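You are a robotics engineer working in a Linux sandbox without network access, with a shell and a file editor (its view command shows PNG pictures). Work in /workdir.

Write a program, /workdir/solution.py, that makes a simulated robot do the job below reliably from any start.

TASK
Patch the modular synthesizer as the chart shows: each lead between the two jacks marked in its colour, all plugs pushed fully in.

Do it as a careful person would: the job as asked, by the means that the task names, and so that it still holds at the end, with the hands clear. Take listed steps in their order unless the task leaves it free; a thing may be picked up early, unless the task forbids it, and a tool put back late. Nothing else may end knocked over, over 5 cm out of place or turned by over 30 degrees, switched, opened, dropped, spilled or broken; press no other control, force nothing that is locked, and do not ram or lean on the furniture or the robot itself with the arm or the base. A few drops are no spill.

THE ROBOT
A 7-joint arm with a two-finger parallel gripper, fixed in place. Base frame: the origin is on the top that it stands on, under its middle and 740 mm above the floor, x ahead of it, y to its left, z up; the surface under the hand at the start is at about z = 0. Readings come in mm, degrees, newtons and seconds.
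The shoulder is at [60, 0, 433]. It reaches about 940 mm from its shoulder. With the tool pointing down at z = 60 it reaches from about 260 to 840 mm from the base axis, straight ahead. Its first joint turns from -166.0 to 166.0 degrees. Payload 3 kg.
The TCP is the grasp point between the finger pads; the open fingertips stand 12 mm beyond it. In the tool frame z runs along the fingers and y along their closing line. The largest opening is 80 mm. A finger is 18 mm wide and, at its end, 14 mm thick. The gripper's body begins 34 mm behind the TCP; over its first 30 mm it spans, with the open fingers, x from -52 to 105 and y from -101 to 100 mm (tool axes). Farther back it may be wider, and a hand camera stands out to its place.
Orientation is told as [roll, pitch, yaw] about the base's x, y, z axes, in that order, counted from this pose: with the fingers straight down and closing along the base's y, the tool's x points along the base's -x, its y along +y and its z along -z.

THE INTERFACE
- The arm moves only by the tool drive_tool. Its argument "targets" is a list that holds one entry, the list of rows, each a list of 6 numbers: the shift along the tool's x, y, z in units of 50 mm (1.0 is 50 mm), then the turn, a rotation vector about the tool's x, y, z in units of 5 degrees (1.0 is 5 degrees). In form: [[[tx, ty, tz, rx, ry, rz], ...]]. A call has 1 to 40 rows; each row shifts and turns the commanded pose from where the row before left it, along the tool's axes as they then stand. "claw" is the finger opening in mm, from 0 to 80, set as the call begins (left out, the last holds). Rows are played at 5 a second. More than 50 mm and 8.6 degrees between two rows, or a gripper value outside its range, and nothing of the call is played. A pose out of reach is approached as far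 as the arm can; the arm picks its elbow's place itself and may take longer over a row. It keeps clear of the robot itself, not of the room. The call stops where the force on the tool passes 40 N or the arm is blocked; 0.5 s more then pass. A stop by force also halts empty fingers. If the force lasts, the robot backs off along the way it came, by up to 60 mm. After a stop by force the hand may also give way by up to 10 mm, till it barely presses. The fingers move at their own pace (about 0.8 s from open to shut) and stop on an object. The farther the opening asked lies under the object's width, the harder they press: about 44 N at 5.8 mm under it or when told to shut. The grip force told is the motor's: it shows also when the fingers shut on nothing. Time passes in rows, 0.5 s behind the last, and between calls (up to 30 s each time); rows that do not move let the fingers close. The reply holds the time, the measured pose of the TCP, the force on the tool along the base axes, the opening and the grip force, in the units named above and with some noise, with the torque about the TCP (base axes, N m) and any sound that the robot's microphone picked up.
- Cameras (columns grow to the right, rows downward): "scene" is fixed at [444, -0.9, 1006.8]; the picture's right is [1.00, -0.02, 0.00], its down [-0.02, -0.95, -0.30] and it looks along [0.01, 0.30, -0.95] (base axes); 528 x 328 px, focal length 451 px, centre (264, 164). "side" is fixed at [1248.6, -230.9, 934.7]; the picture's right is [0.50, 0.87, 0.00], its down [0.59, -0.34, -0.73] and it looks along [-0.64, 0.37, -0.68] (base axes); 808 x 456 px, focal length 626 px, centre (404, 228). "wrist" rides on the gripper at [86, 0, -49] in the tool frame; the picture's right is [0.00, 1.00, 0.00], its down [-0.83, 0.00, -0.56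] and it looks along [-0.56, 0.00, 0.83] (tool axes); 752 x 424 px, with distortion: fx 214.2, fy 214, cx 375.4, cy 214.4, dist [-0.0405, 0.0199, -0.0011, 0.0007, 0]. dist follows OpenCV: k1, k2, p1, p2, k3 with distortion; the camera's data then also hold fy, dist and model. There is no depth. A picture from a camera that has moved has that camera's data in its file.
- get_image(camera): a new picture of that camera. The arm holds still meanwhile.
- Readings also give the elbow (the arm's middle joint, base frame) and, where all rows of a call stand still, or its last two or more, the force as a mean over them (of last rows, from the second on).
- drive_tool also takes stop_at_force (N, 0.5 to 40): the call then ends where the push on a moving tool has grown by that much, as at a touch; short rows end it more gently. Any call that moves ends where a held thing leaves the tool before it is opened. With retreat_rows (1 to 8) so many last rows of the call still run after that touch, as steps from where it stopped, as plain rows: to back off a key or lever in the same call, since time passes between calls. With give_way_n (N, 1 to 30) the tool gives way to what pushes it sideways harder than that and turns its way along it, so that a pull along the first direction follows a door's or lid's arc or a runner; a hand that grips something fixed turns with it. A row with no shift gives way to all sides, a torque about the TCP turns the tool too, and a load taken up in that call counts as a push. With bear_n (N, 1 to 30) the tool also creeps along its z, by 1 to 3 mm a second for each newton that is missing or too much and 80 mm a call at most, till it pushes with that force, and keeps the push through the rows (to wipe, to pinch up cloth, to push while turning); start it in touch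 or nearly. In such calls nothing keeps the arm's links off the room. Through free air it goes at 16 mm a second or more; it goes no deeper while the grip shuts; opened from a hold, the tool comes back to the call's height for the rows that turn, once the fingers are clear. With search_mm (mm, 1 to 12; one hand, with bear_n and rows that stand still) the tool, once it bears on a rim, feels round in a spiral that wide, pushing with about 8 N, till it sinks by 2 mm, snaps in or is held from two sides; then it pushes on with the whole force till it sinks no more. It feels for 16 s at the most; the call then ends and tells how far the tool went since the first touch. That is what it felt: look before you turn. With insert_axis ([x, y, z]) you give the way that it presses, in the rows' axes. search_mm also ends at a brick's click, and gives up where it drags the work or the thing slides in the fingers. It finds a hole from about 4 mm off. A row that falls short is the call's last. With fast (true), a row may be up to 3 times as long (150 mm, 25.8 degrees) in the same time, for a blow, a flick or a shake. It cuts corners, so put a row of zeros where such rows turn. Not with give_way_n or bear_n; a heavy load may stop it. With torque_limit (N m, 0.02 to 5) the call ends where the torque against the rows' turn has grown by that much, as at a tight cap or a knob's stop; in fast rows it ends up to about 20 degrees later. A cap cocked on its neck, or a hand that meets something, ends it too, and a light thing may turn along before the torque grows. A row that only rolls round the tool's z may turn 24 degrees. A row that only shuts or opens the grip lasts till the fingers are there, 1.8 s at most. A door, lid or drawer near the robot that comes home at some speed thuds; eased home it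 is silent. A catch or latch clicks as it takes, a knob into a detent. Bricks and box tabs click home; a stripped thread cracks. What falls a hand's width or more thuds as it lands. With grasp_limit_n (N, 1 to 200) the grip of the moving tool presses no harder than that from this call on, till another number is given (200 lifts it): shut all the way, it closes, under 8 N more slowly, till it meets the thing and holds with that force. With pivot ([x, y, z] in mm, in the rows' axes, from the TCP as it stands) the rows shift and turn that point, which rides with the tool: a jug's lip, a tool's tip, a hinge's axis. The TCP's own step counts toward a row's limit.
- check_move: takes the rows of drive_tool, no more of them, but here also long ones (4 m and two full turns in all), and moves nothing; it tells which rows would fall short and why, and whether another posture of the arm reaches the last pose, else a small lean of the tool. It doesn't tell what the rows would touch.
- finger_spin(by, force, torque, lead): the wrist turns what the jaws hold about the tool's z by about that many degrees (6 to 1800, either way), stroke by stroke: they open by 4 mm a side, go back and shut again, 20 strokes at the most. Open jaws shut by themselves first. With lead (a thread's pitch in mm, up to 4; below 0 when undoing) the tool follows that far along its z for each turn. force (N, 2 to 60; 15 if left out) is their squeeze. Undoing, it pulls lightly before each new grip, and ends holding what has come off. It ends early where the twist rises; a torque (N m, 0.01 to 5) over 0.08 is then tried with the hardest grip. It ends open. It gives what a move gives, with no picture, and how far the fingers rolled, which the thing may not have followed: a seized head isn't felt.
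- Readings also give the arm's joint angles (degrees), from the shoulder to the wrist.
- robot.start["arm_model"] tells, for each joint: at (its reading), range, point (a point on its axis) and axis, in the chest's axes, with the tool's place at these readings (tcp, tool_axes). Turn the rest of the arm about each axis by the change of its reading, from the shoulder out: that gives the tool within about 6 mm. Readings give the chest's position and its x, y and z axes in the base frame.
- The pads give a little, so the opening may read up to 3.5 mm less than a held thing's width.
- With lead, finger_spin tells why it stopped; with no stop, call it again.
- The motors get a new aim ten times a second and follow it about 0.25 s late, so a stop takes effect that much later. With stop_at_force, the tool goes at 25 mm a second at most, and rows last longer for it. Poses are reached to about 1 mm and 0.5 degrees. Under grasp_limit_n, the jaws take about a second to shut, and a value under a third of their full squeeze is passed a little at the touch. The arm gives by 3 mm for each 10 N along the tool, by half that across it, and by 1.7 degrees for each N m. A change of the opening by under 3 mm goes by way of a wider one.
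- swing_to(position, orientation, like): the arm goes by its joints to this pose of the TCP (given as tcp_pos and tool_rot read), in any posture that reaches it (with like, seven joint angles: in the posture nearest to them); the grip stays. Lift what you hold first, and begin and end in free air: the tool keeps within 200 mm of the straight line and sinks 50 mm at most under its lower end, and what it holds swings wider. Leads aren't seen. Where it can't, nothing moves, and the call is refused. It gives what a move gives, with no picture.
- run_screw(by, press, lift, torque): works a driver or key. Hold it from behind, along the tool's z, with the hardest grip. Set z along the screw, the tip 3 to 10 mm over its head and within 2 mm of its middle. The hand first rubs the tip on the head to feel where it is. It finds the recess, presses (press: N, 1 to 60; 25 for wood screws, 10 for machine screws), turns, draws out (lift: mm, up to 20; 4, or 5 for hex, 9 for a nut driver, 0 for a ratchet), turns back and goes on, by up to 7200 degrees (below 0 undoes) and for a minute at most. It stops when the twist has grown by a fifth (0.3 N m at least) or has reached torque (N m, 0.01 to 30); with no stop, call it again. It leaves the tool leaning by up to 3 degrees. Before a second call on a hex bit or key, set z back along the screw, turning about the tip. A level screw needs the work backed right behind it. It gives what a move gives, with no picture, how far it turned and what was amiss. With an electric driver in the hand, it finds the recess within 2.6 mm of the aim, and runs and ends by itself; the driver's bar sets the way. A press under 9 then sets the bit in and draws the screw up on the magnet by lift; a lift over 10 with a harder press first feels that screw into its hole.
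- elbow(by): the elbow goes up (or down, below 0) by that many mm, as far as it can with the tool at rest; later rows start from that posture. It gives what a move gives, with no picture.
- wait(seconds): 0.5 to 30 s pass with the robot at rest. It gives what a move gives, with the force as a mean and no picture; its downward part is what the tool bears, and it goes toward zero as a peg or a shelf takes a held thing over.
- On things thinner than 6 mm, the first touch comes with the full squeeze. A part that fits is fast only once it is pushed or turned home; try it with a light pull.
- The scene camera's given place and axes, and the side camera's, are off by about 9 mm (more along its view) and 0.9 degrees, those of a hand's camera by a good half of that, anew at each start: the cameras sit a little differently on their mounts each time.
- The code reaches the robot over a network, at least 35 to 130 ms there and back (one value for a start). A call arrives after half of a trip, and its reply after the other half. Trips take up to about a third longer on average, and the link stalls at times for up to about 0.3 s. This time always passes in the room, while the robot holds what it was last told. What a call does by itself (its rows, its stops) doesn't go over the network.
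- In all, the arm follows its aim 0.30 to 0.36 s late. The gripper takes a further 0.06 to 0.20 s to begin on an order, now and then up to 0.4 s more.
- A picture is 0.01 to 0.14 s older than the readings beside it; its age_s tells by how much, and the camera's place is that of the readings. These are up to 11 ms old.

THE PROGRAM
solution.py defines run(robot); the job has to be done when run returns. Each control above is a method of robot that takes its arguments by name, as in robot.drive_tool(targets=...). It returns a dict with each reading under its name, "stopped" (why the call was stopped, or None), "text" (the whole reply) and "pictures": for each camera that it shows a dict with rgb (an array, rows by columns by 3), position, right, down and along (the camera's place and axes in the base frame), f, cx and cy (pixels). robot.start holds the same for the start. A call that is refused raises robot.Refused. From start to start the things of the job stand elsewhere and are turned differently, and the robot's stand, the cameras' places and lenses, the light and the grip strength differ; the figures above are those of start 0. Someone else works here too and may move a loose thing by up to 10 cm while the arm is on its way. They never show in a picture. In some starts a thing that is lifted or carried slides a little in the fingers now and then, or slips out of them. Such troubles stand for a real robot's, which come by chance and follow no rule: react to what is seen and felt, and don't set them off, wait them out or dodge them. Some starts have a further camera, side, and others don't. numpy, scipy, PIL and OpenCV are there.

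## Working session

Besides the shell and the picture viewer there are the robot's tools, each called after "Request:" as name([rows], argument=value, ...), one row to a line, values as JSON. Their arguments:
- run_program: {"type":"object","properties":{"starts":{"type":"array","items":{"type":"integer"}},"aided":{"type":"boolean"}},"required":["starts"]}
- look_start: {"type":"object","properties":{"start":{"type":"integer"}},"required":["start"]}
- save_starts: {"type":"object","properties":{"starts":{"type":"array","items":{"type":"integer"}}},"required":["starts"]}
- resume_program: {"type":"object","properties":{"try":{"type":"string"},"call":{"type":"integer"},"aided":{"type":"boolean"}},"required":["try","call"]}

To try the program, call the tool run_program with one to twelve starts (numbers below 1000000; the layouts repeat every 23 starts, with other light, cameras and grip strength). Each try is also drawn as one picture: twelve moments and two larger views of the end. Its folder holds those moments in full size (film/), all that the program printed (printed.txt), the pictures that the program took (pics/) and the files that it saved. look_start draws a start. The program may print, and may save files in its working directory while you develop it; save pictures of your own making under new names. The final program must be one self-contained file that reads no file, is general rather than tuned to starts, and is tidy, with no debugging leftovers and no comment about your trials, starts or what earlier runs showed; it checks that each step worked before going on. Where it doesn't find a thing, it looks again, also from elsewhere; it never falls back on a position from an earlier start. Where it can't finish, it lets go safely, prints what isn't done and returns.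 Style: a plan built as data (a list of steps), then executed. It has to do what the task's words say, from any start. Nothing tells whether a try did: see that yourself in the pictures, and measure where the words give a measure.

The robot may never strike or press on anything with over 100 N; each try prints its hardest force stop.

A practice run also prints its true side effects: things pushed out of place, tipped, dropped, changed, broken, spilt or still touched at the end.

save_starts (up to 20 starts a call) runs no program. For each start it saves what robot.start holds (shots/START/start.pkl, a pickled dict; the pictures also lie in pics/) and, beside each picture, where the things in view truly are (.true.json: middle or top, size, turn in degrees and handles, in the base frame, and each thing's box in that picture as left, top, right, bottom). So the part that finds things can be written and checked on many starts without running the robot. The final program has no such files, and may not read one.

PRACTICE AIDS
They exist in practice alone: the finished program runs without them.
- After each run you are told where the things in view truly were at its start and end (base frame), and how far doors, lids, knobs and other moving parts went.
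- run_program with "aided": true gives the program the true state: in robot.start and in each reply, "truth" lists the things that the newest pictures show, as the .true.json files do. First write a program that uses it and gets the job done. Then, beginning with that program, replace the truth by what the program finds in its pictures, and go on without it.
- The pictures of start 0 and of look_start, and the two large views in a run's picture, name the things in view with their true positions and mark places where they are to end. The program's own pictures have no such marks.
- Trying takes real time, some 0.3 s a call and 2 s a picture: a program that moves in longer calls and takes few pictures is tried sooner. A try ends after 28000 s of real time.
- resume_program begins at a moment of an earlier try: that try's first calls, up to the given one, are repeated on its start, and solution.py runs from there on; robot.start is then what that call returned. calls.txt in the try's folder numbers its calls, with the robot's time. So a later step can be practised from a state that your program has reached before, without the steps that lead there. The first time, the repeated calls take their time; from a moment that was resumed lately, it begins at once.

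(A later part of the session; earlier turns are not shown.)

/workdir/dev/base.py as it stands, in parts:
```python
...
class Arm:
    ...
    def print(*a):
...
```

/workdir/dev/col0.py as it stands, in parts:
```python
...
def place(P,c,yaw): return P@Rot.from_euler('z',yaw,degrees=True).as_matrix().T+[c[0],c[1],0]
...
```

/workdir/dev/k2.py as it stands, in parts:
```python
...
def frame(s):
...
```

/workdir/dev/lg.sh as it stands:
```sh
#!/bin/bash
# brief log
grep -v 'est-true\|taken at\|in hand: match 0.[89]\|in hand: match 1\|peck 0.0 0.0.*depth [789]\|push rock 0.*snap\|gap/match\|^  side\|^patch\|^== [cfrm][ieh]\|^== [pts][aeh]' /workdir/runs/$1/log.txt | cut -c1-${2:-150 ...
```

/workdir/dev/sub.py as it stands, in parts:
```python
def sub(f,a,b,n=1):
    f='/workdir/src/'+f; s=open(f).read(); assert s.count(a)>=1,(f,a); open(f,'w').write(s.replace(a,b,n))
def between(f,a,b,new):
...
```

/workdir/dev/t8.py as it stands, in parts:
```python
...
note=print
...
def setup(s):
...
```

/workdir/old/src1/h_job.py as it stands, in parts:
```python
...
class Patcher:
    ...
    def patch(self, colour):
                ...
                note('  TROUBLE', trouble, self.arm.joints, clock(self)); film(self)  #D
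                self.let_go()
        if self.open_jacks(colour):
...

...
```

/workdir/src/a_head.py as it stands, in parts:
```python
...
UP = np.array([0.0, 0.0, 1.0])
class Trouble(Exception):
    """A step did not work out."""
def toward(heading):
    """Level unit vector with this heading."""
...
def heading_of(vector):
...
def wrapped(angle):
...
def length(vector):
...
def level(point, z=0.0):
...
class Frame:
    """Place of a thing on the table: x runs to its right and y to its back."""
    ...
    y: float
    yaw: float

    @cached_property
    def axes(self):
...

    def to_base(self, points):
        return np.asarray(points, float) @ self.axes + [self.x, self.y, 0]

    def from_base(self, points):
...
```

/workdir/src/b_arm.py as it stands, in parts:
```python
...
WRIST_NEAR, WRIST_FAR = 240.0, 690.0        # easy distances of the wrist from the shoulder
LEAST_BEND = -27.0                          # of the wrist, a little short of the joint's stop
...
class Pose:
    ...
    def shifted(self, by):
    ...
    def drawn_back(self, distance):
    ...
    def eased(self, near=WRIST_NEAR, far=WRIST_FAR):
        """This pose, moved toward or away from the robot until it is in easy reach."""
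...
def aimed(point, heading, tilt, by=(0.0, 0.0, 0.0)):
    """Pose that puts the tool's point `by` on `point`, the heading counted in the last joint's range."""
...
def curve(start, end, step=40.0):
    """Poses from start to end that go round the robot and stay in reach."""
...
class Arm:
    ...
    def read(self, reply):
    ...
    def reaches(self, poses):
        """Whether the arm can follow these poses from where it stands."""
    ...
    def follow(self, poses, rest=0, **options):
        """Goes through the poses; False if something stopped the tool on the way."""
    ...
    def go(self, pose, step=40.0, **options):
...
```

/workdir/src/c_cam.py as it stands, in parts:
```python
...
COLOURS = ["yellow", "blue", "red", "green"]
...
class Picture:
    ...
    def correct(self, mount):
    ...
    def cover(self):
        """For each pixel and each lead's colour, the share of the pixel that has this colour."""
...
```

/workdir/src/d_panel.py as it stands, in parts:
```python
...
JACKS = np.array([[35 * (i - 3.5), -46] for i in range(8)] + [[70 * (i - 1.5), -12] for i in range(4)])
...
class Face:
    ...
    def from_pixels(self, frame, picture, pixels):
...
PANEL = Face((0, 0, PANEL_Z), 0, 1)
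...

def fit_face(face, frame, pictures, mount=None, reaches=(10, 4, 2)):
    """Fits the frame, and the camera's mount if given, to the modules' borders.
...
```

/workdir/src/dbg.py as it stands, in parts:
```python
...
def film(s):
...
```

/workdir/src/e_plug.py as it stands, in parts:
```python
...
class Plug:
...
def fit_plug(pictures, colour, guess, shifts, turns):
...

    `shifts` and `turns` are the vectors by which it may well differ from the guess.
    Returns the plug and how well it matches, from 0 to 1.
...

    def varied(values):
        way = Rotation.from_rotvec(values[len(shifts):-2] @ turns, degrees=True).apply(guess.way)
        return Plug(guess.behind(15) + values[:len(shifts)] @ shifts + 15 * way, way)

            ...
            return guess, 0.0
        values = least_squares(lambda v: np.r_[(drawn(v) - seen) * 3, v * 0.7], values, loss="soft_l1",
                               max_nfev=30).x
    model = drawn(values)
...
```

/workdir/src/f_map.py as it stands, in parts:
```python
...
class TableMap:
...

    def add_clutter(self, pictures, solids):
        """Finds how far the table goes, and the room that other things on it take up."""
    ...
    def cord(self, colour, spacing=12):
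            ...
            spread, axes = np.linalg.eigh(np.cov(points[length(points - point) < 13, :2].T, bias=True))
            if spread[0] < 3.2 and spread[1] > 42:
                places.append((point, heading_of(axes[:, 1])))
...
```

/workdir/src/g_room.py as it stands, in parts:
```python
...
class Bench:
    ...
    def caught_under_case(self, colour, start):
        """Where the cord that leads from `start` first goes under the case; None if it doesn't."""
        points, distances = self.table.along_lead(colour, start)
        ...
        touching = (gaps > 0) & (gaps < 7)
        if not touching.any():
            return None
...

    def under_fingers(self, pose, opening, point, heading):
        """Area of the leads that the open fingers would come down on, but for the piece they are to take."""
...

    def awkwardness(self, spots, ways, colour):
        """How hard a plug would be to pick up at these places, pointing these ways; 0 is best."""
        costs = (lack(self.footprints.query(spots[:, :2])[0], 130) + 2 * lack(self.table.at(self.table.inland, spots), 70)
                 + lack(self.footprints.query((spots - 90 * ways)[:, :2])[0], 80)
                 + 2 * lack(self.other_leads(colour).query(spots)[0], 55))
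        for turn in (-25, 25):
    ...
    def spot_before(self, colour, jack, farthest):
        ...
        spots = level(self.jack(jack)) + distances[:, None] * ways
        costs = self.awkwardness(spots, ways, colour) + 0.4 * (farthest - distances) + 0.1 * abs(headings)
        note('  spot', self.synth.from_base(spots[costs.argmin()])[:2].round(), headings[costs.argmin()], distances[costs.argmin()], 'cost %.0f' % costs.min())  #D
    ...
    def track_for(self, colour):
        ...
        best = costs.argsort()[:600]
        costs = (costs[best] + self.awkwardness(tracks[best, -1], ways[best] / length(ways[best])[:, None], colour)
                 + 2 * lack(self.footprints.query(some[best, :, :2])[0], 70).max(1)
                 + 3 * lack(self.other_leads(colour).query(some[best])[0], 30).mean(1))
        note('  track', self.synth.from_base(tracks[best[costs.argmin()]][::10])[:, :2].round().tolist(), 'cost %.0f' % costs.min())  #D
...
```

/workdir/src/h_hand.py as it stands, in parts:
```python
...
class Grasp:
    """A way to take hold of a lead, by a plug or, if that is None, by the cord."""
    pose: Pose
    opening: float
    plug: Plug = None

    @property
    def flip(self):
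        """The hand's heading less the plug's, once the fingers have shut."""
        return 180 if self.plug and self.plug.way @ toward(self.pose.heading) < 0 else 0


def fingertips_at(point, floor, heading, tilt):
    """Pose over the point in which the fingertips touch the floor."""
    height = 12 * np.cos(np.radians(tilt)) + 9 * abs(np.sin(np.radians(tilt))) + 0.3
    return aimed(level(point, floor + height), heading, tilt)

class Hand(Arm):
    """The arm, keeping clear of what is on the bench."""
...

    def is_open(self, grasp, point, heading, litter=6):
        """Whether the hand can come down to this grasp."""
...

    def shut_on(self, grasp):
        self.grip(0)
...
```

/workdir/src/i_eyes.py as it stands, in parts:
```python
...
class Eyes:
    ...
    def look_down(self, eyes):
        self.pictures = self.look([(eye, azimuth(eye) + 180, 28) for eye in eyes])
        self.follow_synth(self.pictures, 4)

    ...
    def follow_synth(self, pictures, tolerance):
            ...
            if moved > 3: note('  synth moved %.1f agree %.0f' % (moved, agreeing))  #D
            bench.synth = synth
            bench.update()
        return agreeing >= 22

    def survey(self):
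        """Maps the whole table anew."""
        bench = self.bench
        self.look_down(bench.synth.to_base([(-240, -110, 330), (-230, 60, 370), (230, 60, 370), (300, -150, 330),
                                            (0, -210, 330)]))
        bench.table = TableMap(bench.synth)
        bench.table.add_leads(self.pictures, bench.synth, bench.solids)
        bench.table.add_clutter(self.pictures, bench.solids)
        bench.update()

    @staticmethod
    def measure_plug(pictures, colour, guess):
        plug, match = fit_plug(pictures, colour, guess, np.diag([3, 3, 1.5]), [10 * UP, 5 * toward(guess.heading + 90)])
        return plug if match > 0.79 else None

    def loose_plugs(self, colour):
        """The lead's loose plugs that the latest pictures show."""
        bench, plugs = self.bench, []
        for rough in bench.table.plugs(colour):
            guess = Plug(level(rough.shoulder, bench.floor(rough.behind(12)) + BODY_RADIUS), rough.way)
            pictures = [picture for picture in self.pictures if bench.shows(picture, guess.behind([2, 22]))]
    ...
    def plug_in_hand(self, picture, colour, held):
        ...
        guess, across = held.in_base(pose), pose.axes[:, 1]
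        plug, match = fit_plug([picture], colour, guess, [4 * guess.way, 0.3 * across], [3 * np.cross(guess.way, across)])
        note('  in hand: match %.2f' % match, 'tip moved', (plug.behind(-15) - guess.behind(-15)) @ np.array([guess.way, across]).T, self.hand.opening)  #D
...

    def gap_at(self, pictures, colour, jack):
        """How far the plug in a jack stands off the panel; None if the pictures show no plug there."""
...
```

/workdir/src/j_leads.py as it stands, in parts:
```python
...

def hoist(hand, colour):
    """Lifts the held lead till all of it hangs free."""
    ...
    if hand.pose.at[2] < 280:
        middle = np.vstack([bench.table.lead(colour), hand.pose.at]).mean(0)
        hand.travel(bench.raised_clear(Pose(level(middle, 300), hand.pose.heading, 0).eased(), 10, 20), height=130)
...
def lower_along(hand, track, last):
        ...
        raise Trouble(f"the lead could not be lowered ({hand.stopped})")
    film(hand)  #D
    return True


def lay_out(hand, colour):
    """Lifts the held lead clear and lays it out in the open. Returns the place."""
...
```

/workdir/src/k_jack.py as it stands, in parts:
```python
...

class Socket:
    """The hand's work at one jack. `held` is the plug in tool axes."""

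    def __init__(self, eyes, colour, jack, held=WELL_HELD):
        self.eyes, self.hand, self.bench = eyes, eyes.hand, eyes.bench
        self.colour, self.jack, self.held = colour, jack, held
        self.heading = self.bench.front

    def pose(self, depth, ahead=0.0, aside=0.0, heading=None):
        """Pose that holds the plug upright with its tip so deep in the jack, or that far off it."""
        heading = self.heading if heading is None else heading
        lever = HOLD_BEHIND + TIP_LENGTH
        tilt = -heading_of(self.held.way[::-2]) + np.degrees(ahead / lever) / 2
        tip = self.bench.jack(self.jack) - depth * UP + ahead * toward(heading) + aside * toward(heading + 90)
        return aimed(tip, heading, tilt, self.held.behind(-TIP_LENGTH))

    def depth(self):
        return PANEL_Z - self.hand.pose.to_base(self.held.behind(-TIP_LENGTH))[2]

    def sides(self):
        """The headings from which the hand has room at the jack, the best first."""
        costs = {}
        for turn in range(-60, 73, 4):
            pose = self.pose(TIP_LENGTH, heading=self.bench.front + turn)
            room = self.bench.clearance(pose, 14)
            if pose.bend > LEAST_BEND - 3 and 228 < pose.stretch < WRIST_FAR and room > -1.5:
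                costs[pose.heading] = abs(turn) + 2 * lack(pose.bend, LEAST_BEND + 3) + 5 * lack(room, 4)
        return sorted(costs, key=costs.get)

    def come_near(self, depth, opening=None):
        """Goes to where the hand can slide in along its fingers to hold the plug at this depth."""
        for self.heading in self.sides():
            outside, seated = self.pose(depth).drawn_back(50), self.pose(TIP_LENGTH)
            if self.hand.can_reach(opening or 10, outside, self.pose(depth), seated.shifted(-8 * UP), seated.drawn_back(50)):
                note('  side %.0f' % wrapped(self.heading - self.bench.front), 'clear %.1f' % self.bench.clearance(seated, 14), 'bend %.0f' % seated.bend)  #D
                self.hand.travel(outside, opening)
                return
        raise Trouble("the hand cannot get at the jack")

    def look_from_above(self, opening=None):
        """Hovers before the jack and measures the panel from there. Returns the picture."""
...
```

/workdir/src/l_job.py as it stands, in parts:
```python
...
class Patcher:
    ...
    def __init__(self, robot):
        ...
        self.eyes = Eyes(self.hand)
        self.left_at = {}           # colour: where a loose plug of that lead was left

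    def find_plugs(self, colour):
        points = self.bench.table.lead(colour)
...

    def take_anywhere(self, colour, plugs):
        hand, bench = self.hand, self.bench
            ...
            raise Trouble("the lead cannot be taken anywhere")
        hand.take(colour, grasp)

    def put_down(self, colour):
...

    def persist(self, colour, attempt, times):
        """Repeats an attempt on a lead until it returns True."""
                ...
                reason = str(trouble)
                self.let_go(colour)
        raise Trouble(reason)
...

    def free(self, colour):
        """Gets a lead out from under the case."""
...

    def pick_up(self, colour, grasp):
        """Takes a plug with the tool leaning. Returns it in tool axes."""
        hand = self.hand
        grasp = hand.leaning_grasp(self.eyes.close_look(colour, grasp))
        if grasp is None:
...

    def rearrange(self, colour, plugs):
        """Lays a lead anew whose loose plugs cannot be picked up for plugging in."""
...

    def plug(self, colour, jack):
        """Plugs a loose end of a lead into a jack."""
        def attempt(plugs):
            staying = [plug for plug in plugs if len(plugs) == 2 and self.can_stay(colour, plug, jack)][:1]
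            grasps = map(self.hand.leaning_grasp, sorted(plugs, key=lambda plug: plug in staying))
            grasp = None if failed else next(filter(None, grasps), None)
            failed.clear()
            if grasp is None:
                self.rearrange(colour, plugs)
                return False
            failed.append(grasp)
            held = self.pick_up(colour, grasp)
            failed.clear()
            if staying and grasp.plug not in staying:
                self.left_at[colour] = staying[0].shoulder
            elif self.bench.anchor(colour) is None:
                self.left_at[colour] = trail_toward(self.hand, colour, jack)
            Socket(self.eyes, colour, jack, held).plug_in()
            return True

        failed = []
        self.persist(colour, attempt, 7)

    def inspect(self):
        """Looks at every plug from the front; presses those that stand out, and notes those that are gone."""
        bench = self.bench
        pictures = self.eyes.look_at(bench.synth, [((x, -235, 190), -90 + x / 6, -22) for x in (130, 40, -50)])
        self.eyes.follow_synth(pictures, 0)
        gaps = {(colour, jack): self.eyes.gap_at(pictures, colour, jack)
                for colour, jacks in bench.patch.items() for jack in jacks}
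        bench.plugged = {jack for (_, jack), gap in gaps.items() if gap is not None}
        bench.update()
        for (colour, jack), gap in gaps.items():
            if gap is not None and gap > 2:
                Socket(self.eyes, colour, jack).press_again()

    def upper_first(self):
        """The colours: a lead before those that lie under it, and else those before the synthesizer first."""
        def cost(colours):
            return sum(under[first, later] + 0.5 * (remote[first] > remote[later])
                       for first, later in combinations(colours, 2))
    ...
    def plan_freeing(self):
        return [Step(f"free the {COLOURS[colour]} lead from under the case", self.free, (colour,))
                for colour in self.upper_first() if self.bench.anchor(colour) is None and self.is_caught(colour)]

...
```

```bash
cd /workdir; cp -r src old/src2; python3 - <<'E'
exec(open('/workdir/dev/sub.py').read())
f='a_head.py'
sub(f,'''    yaw: float
''','''    yaw: float
    z: float = 0.0
''')
sub(f,'[self.x, self.y, 0]','[self.x, self.y, self.z]',2)
f='d_panel.py'
between(f,'def fit_face','XXXX' and None,'''def fit_face(face, frame, pictures, mount=None, reaches=(10, 4, 2), rise=0.01):
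    """Fits the frame, and the camera's mount if given, to the modules' borders.

    `rise` is how far the frame's height may well be off. Returns the frame, the mount and the
    number of border points that agree with them.
    """
    def misfits(values):
        parts = []
        for picture, (spots, ways, pixels) in zip(pictures, edges):
            if mount is not None:
                picture.correct(values[5:])
            seen = face.from_pixels(Frame(*values[:4]), picture, pixels)
            parts.append(((seen - spots) * ways).sum(1) - values[4])
        return np.concatenate(parts)

    values = np.r_[frame.x, frame.y, frame.yaw, 0, 0, [] if mount is None else mount]
    spread = np.array([rise, 0.5, 15, 15, 20, 1.5, 1.5, 1.5, 0.5, 1.5, 1.5])[:len(values) - 3]
    for reach in reaches:
        edges = [find_edges(face, Frame(*values[:4]), picture, reach) for picture in pictures]
        values = least_squares(lambda v: np.r_[misfits(v) * 10 / reach, v[3:] / spread], values,
                               loss="soft_l1" if reach > 4 else "cauchy", f_scale=1.5).x
    return Frame(*values[:4]), values[5:], (abs(misfits(values)) < reaches[-1] / 2.5).sum()


''')
f='e_plug.py'
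sub(f,'''loss="soft_l1",
                               max_nfev=30).x''','''loss="soft_l1",
                               max_nfev=30).x''')
sub(f,'''    def varied(values):
''','''    def varied(values):
        values = 4 * np.tanh(values / 4)
''')
sub(f,'differ from the guess.','differ from the guess; four times that is the most.')
f='f_map.py'
sub(f,'spread[0] < 3.2 and','spread[0] < 5.5 and')
sub(f,'''    def add_clutter''','''    def expect(self, colour, track):
        """Draws a lead along the track where it has been put, until pictures show better."""
        layer = np.zeros(self.inland.shape, np.float32)
        cv2.polylines(layer, [(self.frame.from_base(track)[:, :2] - self.LOW).astype(np.int32)], False, 1, 4)
        self.cover[..., colour] = layer

    def add_clutter''')
f='g_room.py'
between(f,'    def under_fingers','    def awkwardness','''    def litter(self, grasp):
        """Area of the leads under and between the open fingers, but for the piece they are to take."""
        pose, half = grasp.pose, grasp.opening / 2 + 15
        x, y = np.meshgrid(np.arange(-11, 13), np.arange(-half, half + 0.5))
        spots = level(pose.at) + np.outer(x, toward(pose.heading)) + np.outer(y, toward(pose.heading + 90))
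        covered = np.array([self.table.at(self.table.cover[..., colour], spots) > 0.5 for colour in range(len(COLOURS))])
        if grasp.opening:
            covered[grasp.colour] &= abs((spots - pose.at) @ toward(grasp.heading + 90)) > 8.5
        return covered.sum()

''')
sub(f,'''    def awkwardness(self, spots, ways, colour):
        """How hard a plug would be to pick up at these places, pointing these ways; 0 is best."""
''','''    def awkwardness(self, spots, ways, colour, short=20):
        """How hard a plug would be to pick up at these places, or up to so far short of them; 0 is best."""
        likely = spots - np.multiply.outer(np.linspace(0, short, 4), ways)
''')
sub(f,'2 * lack(self.other_leads(colour).query(spots)[0], 55))','2 * lack(self.other_leads(colour).query(likely)[0].min(0), 40 + short / 3))')
sub(f,'self.awkwardness(spots, ways, colour) + 0.4','self.awkwardness(spots, ways, colour, 100) + 0.4')
sub(f,'[:, None], colour)','[:, None], colour, 50)')
sub(f,'3 * lack(self.other_leads(colour).query(some[best])[0], 30).mean(1)','2 * lack(self.other_leads(colour).query(some[best])[0], 70).mean(1)')
f='h_hand.py'
between(f,'    """A way to take hold','def fingertips_at','''    """A way to take hold of a lead, by a plug or, if that is None, by the cord."""
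    colour: int
    pose: Pose
    opening: float
    heading: float          # of the lead at that place, toward its loose end
    plug: Plug = None

    @property
    def flip(self):
        """The hand's heading less the lead's, once the fingers have shut."""
        return 180 if abs(wrapped(self.pose.heading - self.heading)) > 90 else 0


''')
between(f,'    def is_open','    def shut_on','''    def is_open(self, grasp, litter=6, further=()):
        """Whether the hand can come down to this grasp, and go on through further poses."""
        poses = [grasp.pose.shifted(rise * UP) for rise in (80, 50, 25, 0)] + list(further)
        return (grasp.pose.bend > LEAST_BEND and 225 < grasp.pose.stretch < 705 and self.bench.litter(grasp) <= litter
                and self.bench.is_clear(poses[3:] + poses[:3], grasp.opening, 4)
                and self.can_reach(grasp.opening, *poses, height=self.height_for(grasp.pose)))

    def height_for(self, goal):
        return 150 if length(level(goal.at - self.pose.at)) > 100 else 0

    def leaning_grasp(self, colour, plug):
        """The grasp from which this plug can be plugged in, if there is one."""
        point = plug.behind(HOLD_BEHIND)
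        if abs(plug.pitch) < 18 and point[2] - self.bench.floor(point) < 14:
            for lean in np.minimum(np.array([LEAN, LEAN - 4]) + plug.pitch, LEAN + 1):
                floor = max(point[2] - BODY_RADIUS, self.bench.floor(point))
                grasp = Grasp(colour, fingertips_at(point, floor, plug.heading, lean), 19, plug.heading, plug)
                if self.is_open(grasp):
                    return grasp
        return None

    def any_grasp(self, colour, places, skews=(0, 20, 35, 48), litter=6):
        """The squarest grasp at any of these places, each a point, a heading and a plug or None."""
        for skew, (point, heading, plug), tilt in product(skews, places, (0, 18, 35, -12, 46, -22)):
            cos, sin = np.cos(np.radians(skew)), np.sin(np.radians(skew))
            opening = (2 * (BODY_RADIUS if plug else CORD_RADIUS) + 19 * sin + 4) / cos + 5
            for turn in dict.fromkeys((skew, -skew, 180 + skew, 180 - skew)):
                pose = fingertips_at(point, self.bench.floor(point), heading + turn, tilt)
                grasp = Grasp(colour, pose, opening, heading, plug)
                if self.is_open(grasp, litter):
                    note('  grasp', COLOURS[colour], 'plug' if plug else 'cord', self.bench.synth.from_base(point).round(), 'turn', turn, 'tilt', tilt, 'litter', litter)  #D
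                    return grasp
        return None

    def come_down(self, grasp):
        """Brings the hand down to a grasp, till the fingertips touch."""
        pose = grasp.pose
        self.travel(pose.shifted(80 * UP), grasp.opening, self.height_for(pose))
        if not self.go(pose.shifted(6 * UP), 5, stop_at_force=5):
            raise Trouble("the hand met something above the lead")
        raised = pose.at[2] - fingertips_at(pose.at, self.bench.floor(pose.at), 0, pose.tilt).at[2]
        self.go(pose.shifted((-1 if raised > 3 else -5) * UP), 1.5, stop_at_force=2.5)

    def take(self, grasp):
        self.come_down(grasp)
        self.shut_on(grasp)
        if self.bench.anchor(grasp.colour) is not None:
            self.tied_to = self.bench.jack(self.bench.anchor(grasp.colour)) + 35 * UP

''')
sub(f,'''class Hand(Arm):''','''def places_on(plugs):
    return [(plug.behind(back), plug.heading, plug) for back in (15, 7, 22) for plug in plugs]


class Hand(Arm):''')
f='i_eyes.py'
sub(f,'self.follow_synth(self.pictures, 4)','self.follow_synth(self.pictures, 6)')
sub(f,'[10 * UP, 5 * toward','[10 * UP, 6 * toward')
sub(f,'[3 * np.cross(guess.way, across)]','[0.5 * np.cross(guess.way, across)]')
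sub(f,'''            bench.synth = synth
            bench.update()
        return agreeing >= 22
''','''            bench.synth = synth
            bench.update()
        return agreeing >= 22

    def jacks_in(self, picture):
        """Where the jacks are for the arm in its present posture, or None if the picture doesn't tell."""
        if not self.follow_synth([picture], 3):
            return None
        synth, _, agreeing = fit_face(PANEL, self.bench.synth, [picture], reaches=(6, 2, 2), rise=3)
        note('  local', PANEL.to_base(synth, JACKS[3]) - self.bench.jack(3), agreeing)  #D
        return PANEL.to_base(synth, JACKS) if agreeing >= 20 else None
''')
between(f,'    def gap_at',None,'''    @staticmethod
    def gap_at(picture, colour, place):
        """How far a plug stands off the jack at this place; NaN if the picture shows no plug there."""
        plug, match = fit_plug([picture], colour, Plug(place, -UP), [3 * UP, picture.axes[:, 0]], [])
        gap = plug.shoulder[2] - place[2]
        note('  gap/match %.1f/%.2f' % (gap, match))  #D
        return gap if match > 0.6 and gap > -2 else np.nan


''')
f='j_leads.py'
sub(f,'''def hoist(hand, colour):''','''def hoist(hand):''')
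sub(f,'bench.table.lead(colour), hand','bench.table.lead(hand.holding.colour), hand')
sub(f,'''    film(hand)  #D
    return True''','''    hand.bench.table.expect(hand.holding.colour, track)
    return True''')
between(f,'def lay_out',None,'''def lay_out(hand):
    """Lifts the held lead clear and lays it out in the open. Returns the place."""
    track = hand.bench.track_for(hand.holding.colour)
    hoist(hand)
    for turn in (0, -30, 30, -60, 60, -90, 90):
        last = aimed(level(track[-1], 45), heading_of(track[-1] - track[-5]) + hand.holding.flip + turn, 0)
        if hand.bench.clearance(last.shifted(-32 * UP), 22) > 5 and lower_along(hand, track, last):
            hand.set_down()
            return track[len(track) // 3:].mean(0)
    raise Trouble("there is no room to lay the lead out")


def trail_toward(hand, jack):
    """Lifts the held lead clear and lets its other plug down in the open before a jack. Returns the place."""
    bench = hand.bench
    spot = bench.spot_before(hand.holding.colour, jack, 305)
    track = np.linspace(spot, level(bench.jack(jack)) + 90 * toward(bench.front), 15)
    hoist(hand)
    for turn in (0, -30, -60):
        if lower_along(hand, track, aimed(level(track[-1], 210), bench.front + turn, 0)):
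            return track[4]
    raise Trouble("there is no room to let the other plug down")


def stretch_out(hand):
    """Draws the held end of a half plugged lead away from its jack, and puts it down. Returns the place."""
    bench, grasp = hand.bench, hand.holding
    jack = bench.anchor(grasp.colour)
    spot = bench.spot_before(grasp.colour, jack, 320)
    outward = heading_of(spot - bench.jack(jack))
    end = spot - (0 if grasp.plug else 70) * toward(outward)
    for turn, tilt in product((0, -30, 30, -60, 60), (grasp.pose.tilt, 0)):
        last = aimed(end + 35 * UP, outward + grasp.flip + turn, tilt)
        first = bench.raised_clear(replace(last, at=level(bench.jack(jack), 90) + 170 * toward(outward)), 10, 15).eased()
        if bench.clearance(last.shifted(-20 * UP), 22) > 5 and hand.can_reach(10, first, *curve(first, last), height=90):
            hand.travel(first, height=90)
            if not hand.follow(curve(first, last, 5), stop_at_force=2.5):
                note('  taut', length(hand.pose.at - last.at), hand.force)  #D
                hand.go(hand.pose.shifted(-30 * toward(outward)), 10)
            hand.set_down()
            return spot - 40 * toward(outward)
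    raise Trouble("there is no room to put the plug down")


def find_stroke(hand, colour):
    """Where the shut fingertips can come down behind a lead, and the poses that drag it toward the open."""
    bench = hand.bench
    points = bench.table.lead(colour)
    points = points[np.unique(points // 14, axis=0, return_index=True)[1]]
    gaps = bench.off_case(points)
    open_place = bench.synth.to_base((100, -220, 0))
    for index in abs(gaps - 0.75 * gaps.max(initial=0)).argsort()[:30]:
        for turn, tilt, heading in product((0, 35, -35), (0, 25, 47), range(0, 360, 15)):
            way = toward(heading_of(open_place - points[index]) + turn)
            start = Grasp(colour, fingertips_at(points[index] - 20 * way, 0, heading, tilt), 0, heading)
            if hand.is_open(start, further=[start.pose.shifted(distance * way) for distance in (25, 50, 75, 100)]):
                note('  RAKE', bench.synth.from_base(start.pose.at).round(), turn, tilt, wrapped(heading - bench.front))  #D
                return start, 100 * way
    return None


def rake(hand, start, stroke):
    hand.come_down(start)
    hand.go(hand.pose.shifted(1.2 * UP))
    hand.go(hand.pose.shifted(stroke), 5, stop_at_force=8)
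    film(hand)  #D
    hand.go(hand.pose.shifted(45 * UP), 20)


''')
sub(f,'and the poses that drag it','and the stroke that drags it')
f='k_jack.py'
between(f,'class Socket',None,'''class Socket:
    """The hand's work at one jack. `held` is the plug in tool axes."""

    def __init__(self, eyes, colour, jack, held=WELL_HELD):
        self.eyes, self.hand, self.bench = eyes, eyes.hand, eyes.bench
        self.colour, self.jack, self.held = colour, jack, held
        self.place, self.heading = self.bench.jack(jack), self.bench.front

    def pose(self, depth, ahead=0.0, aside=0.0, heading=None):
        """Pose that holds the plug upright with its tip so deep in the jack, or that far off it."""
        heading = self.heading if heading is None else heading
        tilt = -heading_of(self.held.way[::-2]) + 0.6 * np.degrees(ahead / (HOLD_BEHIND + TIP_LENGTH))
        tip = self.place - depth * UP + ahead * toward(heading) + aside * toward(heading + 90)
        return aimed(tip, heading, tilt, self.held.behind(-TIP_LENGTH))

    def depth(self):
        return self.place[2] - self.hand.pose.to_base(self.held.behind(-TIP_LENGTH))[2]

    def sides(self):
        """The headings from which the hand has room at the jack, the best first."""
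        costs = {}
        for turn in range(-60, 73, 4):
            pose = self.pose(TIP_LENGTH, heading=self.bench.front + turn)
            room = self.bench.clearance(pose, 14)
            if pose.bend > LEAST_BEND - 15 and 228 < pose.stretch < WRIST_FAR and room > -1.5:
                costs[pose.heading] = abs(turn) + 2 * lack(pose.bend, LEAST_BEND + 3) + 5 * lack(room, 4)
        return sorted(costs, key=costs.get)

    def hover(self, opening):
        """Goes over the jack, turned as for plugging in."""
        hand, bench = self.hand, self.bench
        self.place = bench.jack(self.jack)
        sides = self.sides()
        for heading in sides[:1]:
            before = aimed(self.place + 40 * toward(heading) + 105 * UP, heading, -15)
            hand.travel(bench.raised_clear(before.eased(), 30, 15), opening, 150)
        for self.heading in sides:
            over, seated = self.pose(-65), self.pose(TIP_LENGTH, ahead=-3)
            if hand.can_reach(opening or 10, over, seated.drawn_back(50), seated.shifted(-8 * UP)):
                note('  side %.0f' % wrapped(self.heading - self.bench.front), 'clear %.1f' % self.bench.clearance(seated, 14), 'bend %.0f' % seated.bend)  #D
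                hand.travel(over, opening)
                return
        raise Trouble("the hand cannot get at the jack")

    def sight(self, opening=None):
        """Hovers over the jack and measures it from there. Returns the picture."""
        for rise in (0, 40, 80):
            self.hover(opening)
            if rise:
                self.hand.go(self.hand.pose.shifted(rise * UP).eased(), 20, rest=1)
            picture = self.eyes.snap()
            jacks = self.eyes.jacks_in(picture)
            if jacks is not None and length(jacks[self.jack] - self.place) < 15:
                self.place = jacks[self.jack]
                return picture
        raise Trouble("the synthesizer is not where it was")

    def slide_in(self, depth):
        """Comes in along the fingers till the plug's tip is at this depth."""
        hand, pose = self.hand, self.pose(depth)
        if not (hand.go(pose.drawn_back(45), 15) and hand.go(pose, 5, stop_at_force=8)):
            raise Trouble("something is in the way before the jack")

    def peck(self, ahead, aside):
        """Sets the tip down this far off the jack. Returns how deep it got."""
        hand, above = self.hand, self.pose(-3, ahead, aside)
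        for _ in range(3):
            if not hand.go(above, 4, rest=1, stop_at_force=8):
                raise Trouble("something is in the way over the jack")
            if abs(hand.pose.at - above.at)[:2].max() < 0.6:
                break
        e = hand.pose.at - above.at  #D
        hand.go(hand.pose.shifted(-12 * UP), 1, stop_at_force=7)
        note('  peck %.1f %.1f' % (ahead, aside), e, 'depth %.1f' % self.depth(), hand.force)  #D
        return self.depth()

    def feel_for_hole(self):
        """Pecks at the jack and, if need be, round it, till the tip sinks in. A dip tells of the hole's rim."""
        spots = [(1.8 * row + 0.9 * (column % 2), 1.4 * column) for row in range(-5, 6) for column in (0, -1, 1)]
        depths, middle = {}, (0, 0)
        for _ in range(19):
            narrowness = 3 if middle == (0, 0) else 1.3
            spot = min(set(spots) - set(depths), key=lambda spot: length(np.subtract(spot, middle) * (1, narrowness)))
            depths[spot] = self.peck(*spot)
            if depths[spot] > 5.5:
                return
            if depths[spot] > np.median(list(depths.values())) + 1:
                middle = spot
            self.hand.go(self.hand.pose.shifted((depths[spot] + 3) * UP))
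        raise Trouble("the tip did not find the hole")

    def push_home(self):
        """Pushes the plug in; where it binds, rocks it a little about its tip. Returns whether it snapped."""
        hand, tip = self.hand, self.held.behind(-TIP_LENGTH / 2)
        for rock in (0, 0, 3, -6, 9, -12):
            if rock:
                hand.go(aimed(hand.pose.to_base(tip), hand.pose.heading, hand.pose.tilt + rock, tip), 1, stop_at_force=6)
            hand.go(hand.pose.shifted((self.depth() - TIP_LENGTH - 7) * UP), 1, stop_at_force=18)
            note('  push rock', rock, 'depth %.1f' % self.depth(), hand.sounds, hand.force, hand.joints)  #D
            if "snap" in hand.sounds or self.depth() > TIP_LENGTH:
                break
        return "snap" in hand.sounds

    def pull_out(self):
        self.hand.go(self.hand.pose.shifted((self.depth() + 8) * UP), 2, stop_at_force=25)

    def sweep_clear(self):
        """Circles the tip just over the panel, to push away a cord that lies at the jack."""
        pose = self.pose(-2)
        circles = [pose.shifted(min(angle / 30, 13) * toward(self.heading + angle)) for angle in range(0, 721, 20)]
        self.hand.follow(circles + [pose.shifted(30 * toward(self.heading))], stop_at_force=4)
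        self.hand.go(self.pose(-7), 8)

    def leave(self):
        """Lets go of the plug and backs off."""
        film(self.hand)  #D
        self.hand.release(15)
        self.hand.go(self.hand.pose.drawn_back(50), 12)
        self.bench.plugged.add(self.jack)
        self.bench.update()

    def plug_in(self):
        """Brings the held plug to the jack and pushes it in till it snaps."""
        eyes, hand = self.eyes, self.hand
        self.held = eyes.plug_in_hand(self.sight(), self.colour, self.held)
        self.slide_in(-7)
        for is_last in (False, False, True):
            hand.sounds = ""
            self.feel_for_hole()
            if self.push_home() or is_last:
                break
            self.pull_out()
            self.held = eyes.plug_in_hand(eyes.snap(), self.colour, self.held)
            self.sweep_clear()
        self.leave()
        gap = eyes.gap_at(eyes.snap(), self.colour, self.place)
        compare(self, self.colour, Plug(self.place, -UP), 'in')  #D
        if np.isnan(gap) and "snap" not in hand.sounds:
            self.bench.plugged.remove(self.jack)
            raise Trouble("the plug did not stay in the jack")

    def take_standing_plug(self):
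        self.bench.plugged.discard(self.jack)
        self.bench.update()
        try:
            self.sight(16)
            self.slide_in(TIP_LENGTH)
            self.hand.shut_on(Grasp(self.colour, replace(self.hand.pose, tilt=LEAN), 16, self.heading, Plug(self.place, -UP)))
        except Trouble:
            self.leave()
            raise

    def press_again(self):
        self.take_standing_plug()
        self.hand.sounds = ""
        self.push_home()
        self.leave()

    def unplug(self):
        self.take_standing_plug()
        self.pull_out()


''')
f='l_job.py'
between(f,'    def take_anywhere','    def persist','''    def put_down(self):
        """Puts the held lead where a plug of it is easy to pick up."""
        colour = self.hand.holding.colour
        self.left_at[colour] = (lay_out if self.bench.anchor(colour) is None else stretch_out)(self.hand)

    def let_go(self):
        """Frees the hand after a trouble, putting down what it still holds."""
        hand = self.hand
        if hand.holding and hand.opening > 0.4:
            try:
                hand.go(hand.pose.shifted(25 * UP), 3, stop_at_force=20)
                self.put_down()
            except Trouble as trouble:  #D
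                note('  TROUBLE in let_go', trouble); hand.set_down()  #D
            except Trouble:
                hand.set_down()
        else:
            hand.release(max(hand.opening + 4, 16) if hand.opening < 70 else 80)
            hand.go(hand.pose.drawn_back(30), 10, stop_at_force=10)

''')
sub(f,'self.let_go(colour)','self.let_go()')
between(f,'    def free(self','    def pick_up','''    def clean_grasp(self, colour, plugs):
        """A grasp on a loose plug, or else on the cord, that takes nothing else along."""
        bench = self.bench
        cord = [(point, heading, None) for point, heading in bench.table.cord(colour) if bench.off_case(point) > 10]
        if bench.anchor(colour) is not None:
            cord = [(point, heading + 180 * ((plug.shoulder - point) @ toward(heading) < 0), None)
                    for point, heading, _ in cord for plug in plugs if length(point - plug.shoulder) < 110]
        return (self.hand.any_grasp(colour, places_on(plugs), (0, 20)) or self.hand.any_grasp(colour, cord, (0, 20))
                or self.hand.any_grasp(colour, places_on(plugs) + cord, (35, 48)))

    def lay_anew(self, grasp):
        """Takes a lead, draws it from under the case if need be, and puts it down in the open."""
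        exit_point = self.bench.caught_under_case(grasp.colour, grasp.pose.at)
        self.hand.take(grasp)
        if exit_point is not None:
            pull_from_under_case(self.hand, exit_point)
        self.put_down()

    def grasp_on_neighbour(self, colour):
        """A grasp on another loose lead that lies on or right beside this one."""
        bench, lead = self.bench, cKDTree(self.bench.table.lead(colour))
        neighbours = [other for other in bench.patch if other != colour and bench.open_jacks(other)
                      and lead.query(bench.table.lead(other))[0].min(initial=np.inf) < 20]
        return next(filter(None, (self.clean_grasp(other, self.eyes.loose_plugs(other)) for other in neighbours)), None)

    def rearrange(self, colour, plugs):
        """Does the simplest thing that gets a lead to lie better."""
        hand, anchor = self.hand, self.bench.anchor(colour)
        socket = None if anchor is None else Socket(self.eyes, colour, anchor)
        if grasp := self.clean_grasp(colour, plugs) or self.grasp_on_neighbour(colour):
            self.lay_anew(grasp)
        elif socket and socket.sides() and self.unplugged.count(anchor) < 2:
            note('  UNPLUG', anchor)  #D
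            self.unplugged.append(anchor)
            socket.unplug()
            self.left_at[colour] = trail_toward(hand, anchor)
            socket.plug_in()
        elif grasp := hand.any_grasp(colour, places_on(plugs), litter=np.inf):
            self.lay_anew(grasp)
        elif stroke := find_stroke(hand, colour):
            rake(hand, *stroke)
        else:
            raise Trouble("the lead cannot be taken anywhere")

    def free(self, colour):
        """Gets a lead out from under the case."""
        def attempt(plugs):
            if not self.is_caught(colour):
                return True
            self.rearrange(colour, plugs)
            return False

        self.persist(colour, attempt, 5)

''')
sub(f,'hand.leaning_grasp(self.eyes.close_look','hand.leaning_grasp(colour, self.eyes.close_look')
sub(f,'''        hand.take(colour, grasp)
        held''','''        hand.take(grasp)
        held''')
sub(f,'''was left
''','''was left
        self.unplugged = []         # jacks whose plug has been taken out again
''')
s=open('/workdir/src/'+f).read(); i=s.rindex('    def rearrange'); j=s.index('    def upper_first')
open('/workdir/src/'+f,'w').write(s[:i]+'''    def plug(self, colour, jack):
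        """Plugs a loose end of a lead into a jack."""
        def attempt(plugs):
            nonlocal missed
            staying = [plug for plug in plugs if len(plugs) == 2 and self.can_stay(colour, plug, jack)][:1]
            grasps = (self.hand.leaning_grasp(colour, plug) for plug in sorted(plugs, key=lambda plug: plug in staying))
            grasp = None if missed or self.is_caught(colour) else next(filter(None, grasps), None)
            missed = grasp is not None
            if grasp is None:
                self.rearrange(colour, plugs)
                return False
            held = self.pick_up(colour, grasp)
            missed = False
            if staying and grasp.plug not in staying:
                self.left_at[colour] = staying[0].shoulder
            elif self.bench.anchor(colour) is None:
                self.left_at[colour] = trail_toward(self.hand, jack)
            Socket(self.eyes, colour, jack, held).plug_in()
            return True

        missed = False              # whether the last try at picking a plug up has failed
        self.persist(colour, attempt, 7)

    def inspect(self):
        """Looks at every plug from the front; presses those that stand out, and notes those that are gone."""
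        bench, eyes = self.bench, self.eyes
        pictures = eyes.look_at(bench.synth, [((x, -205, 175), -90 + x / 6, -22) for x in (120, 40, -40, -90)])
        views = [(picture, jacks) for picture in pictures if (jacks := eyes.jacks_in(picture)) is not None]
        if len(views) < 2:
            raise Trouble("the panel does not show")
        gaps = {(colour, jack): [gap for picture, places in views if np.isfinite(gap := eyes.gap_at(picture, colour, places[jack]))]
                for colour, jacks in bench.patch.items() for jack in jacks}
        note('INSPECT', {j: np.round(g, 1).tolist() for (_, j), g in sorted(gaps.items(), key=lambda i: i[0][1])})  #D
        bench.plugged = {jack for (_, jack), seen in gaps.items() if seen}
        bench.update()
        for (colour, jack), seen in gaps.items():
            if seen and np.median(seen) > 1.6:
                Socket(eyes, colour, jack).press_again()

'''+s[j:])
sub(f,'self.bench.anchor(colour) is None and self.is_caught(colour)]','self.is_caught(colour)]')
sub('g_room.py','if not touching.any():','if self.anchor(colour) is not None or not touching.any():')
sub('g_room.py','''Where the cord that leads from `start` first goes''','''Where a wholly loose lead, followed from `start`, first goes''')
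E
dev/build.sh; sed -i "s/|^  side/|^  local\\\\|^  spot.*cost .$\\\\|^  untw\\\\|^   ->\\\\|^== plug\\\\|^  side/" dev/lg.sh; cat dev/lg.sh | tail -1
cat > dev/t11.py <<'E'
__name__='x'
exec(open('/workdir/dev/t8.py').read())
for s,c in ((17,0),(18,0),(20,0),(3,3),(10,0)):
    pt=setup(s); t=time.time(); print('layout',s)
    pt.hand.pose=aimed(pt.bench.synth.to_base((0,-200,300)),180,0).eased()
    g=pt.clean_grasp(c,pt.eyes.loose_plugs(c)); print('%.1f'%(time.time()-t))
    g=pt.grasp_on_neighbour(c); print('%.1f'%(time.time()-t))
    find_stroke(pt.hand,c); print('%.1f'%(time.time()-t))
E
python3 dev/t11.py
```

```text
1722 solution.py
grep -v 'est-true\|taken at\|in hand: match 0.[89]\|in hand: match 1\|peck 0.0 0.0.*depth [789]\|push rock 0.*snap\|gap/match\|^  local\|^  spot.*cost .$\|^  untw\|^   ->\|^== plug\|^  side\|^patch\|^== [cfrm][ieh]\|^== [pts][aeh]' /workdir/runs/$1/log.txt | cut -c1-${2:-150}
layout 17
  grasp yellow cord [  -2. -109.    0.] turn 20 tilt 46 litter 6
1.7
1.7
  RAKE [-181. -180.   15.] 0 47 -104.5448576432155
5.2
layout 18
2.2
2.2
  RAKE [-158. -172.   15.] 0 47 -106.38279869128468
2.7
layout 20
  grasp yellow cord [-221.  -17.    0.] turn 180 tilt 35 litter 6
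1.1
1.2
4.1
layout 3
3.0
  grasp blue plug [ 273. -237.    5.] turn 0 tilt 0 litter 6
3.2
  RAKE [201. -44.  15.] 0 25 -129.37742548574624
4.7
layout 10
  grasp yellow cord [-264.  -26.    0.] turn 0 tilt 0 litter 6
0.4
  grasp red plug [-141. -246.    7.] turn -20 tilt 35 litter 6
0.8
  RAKE [-291.  -13.   15.] 35 47 65.73370094786992
1.9
```

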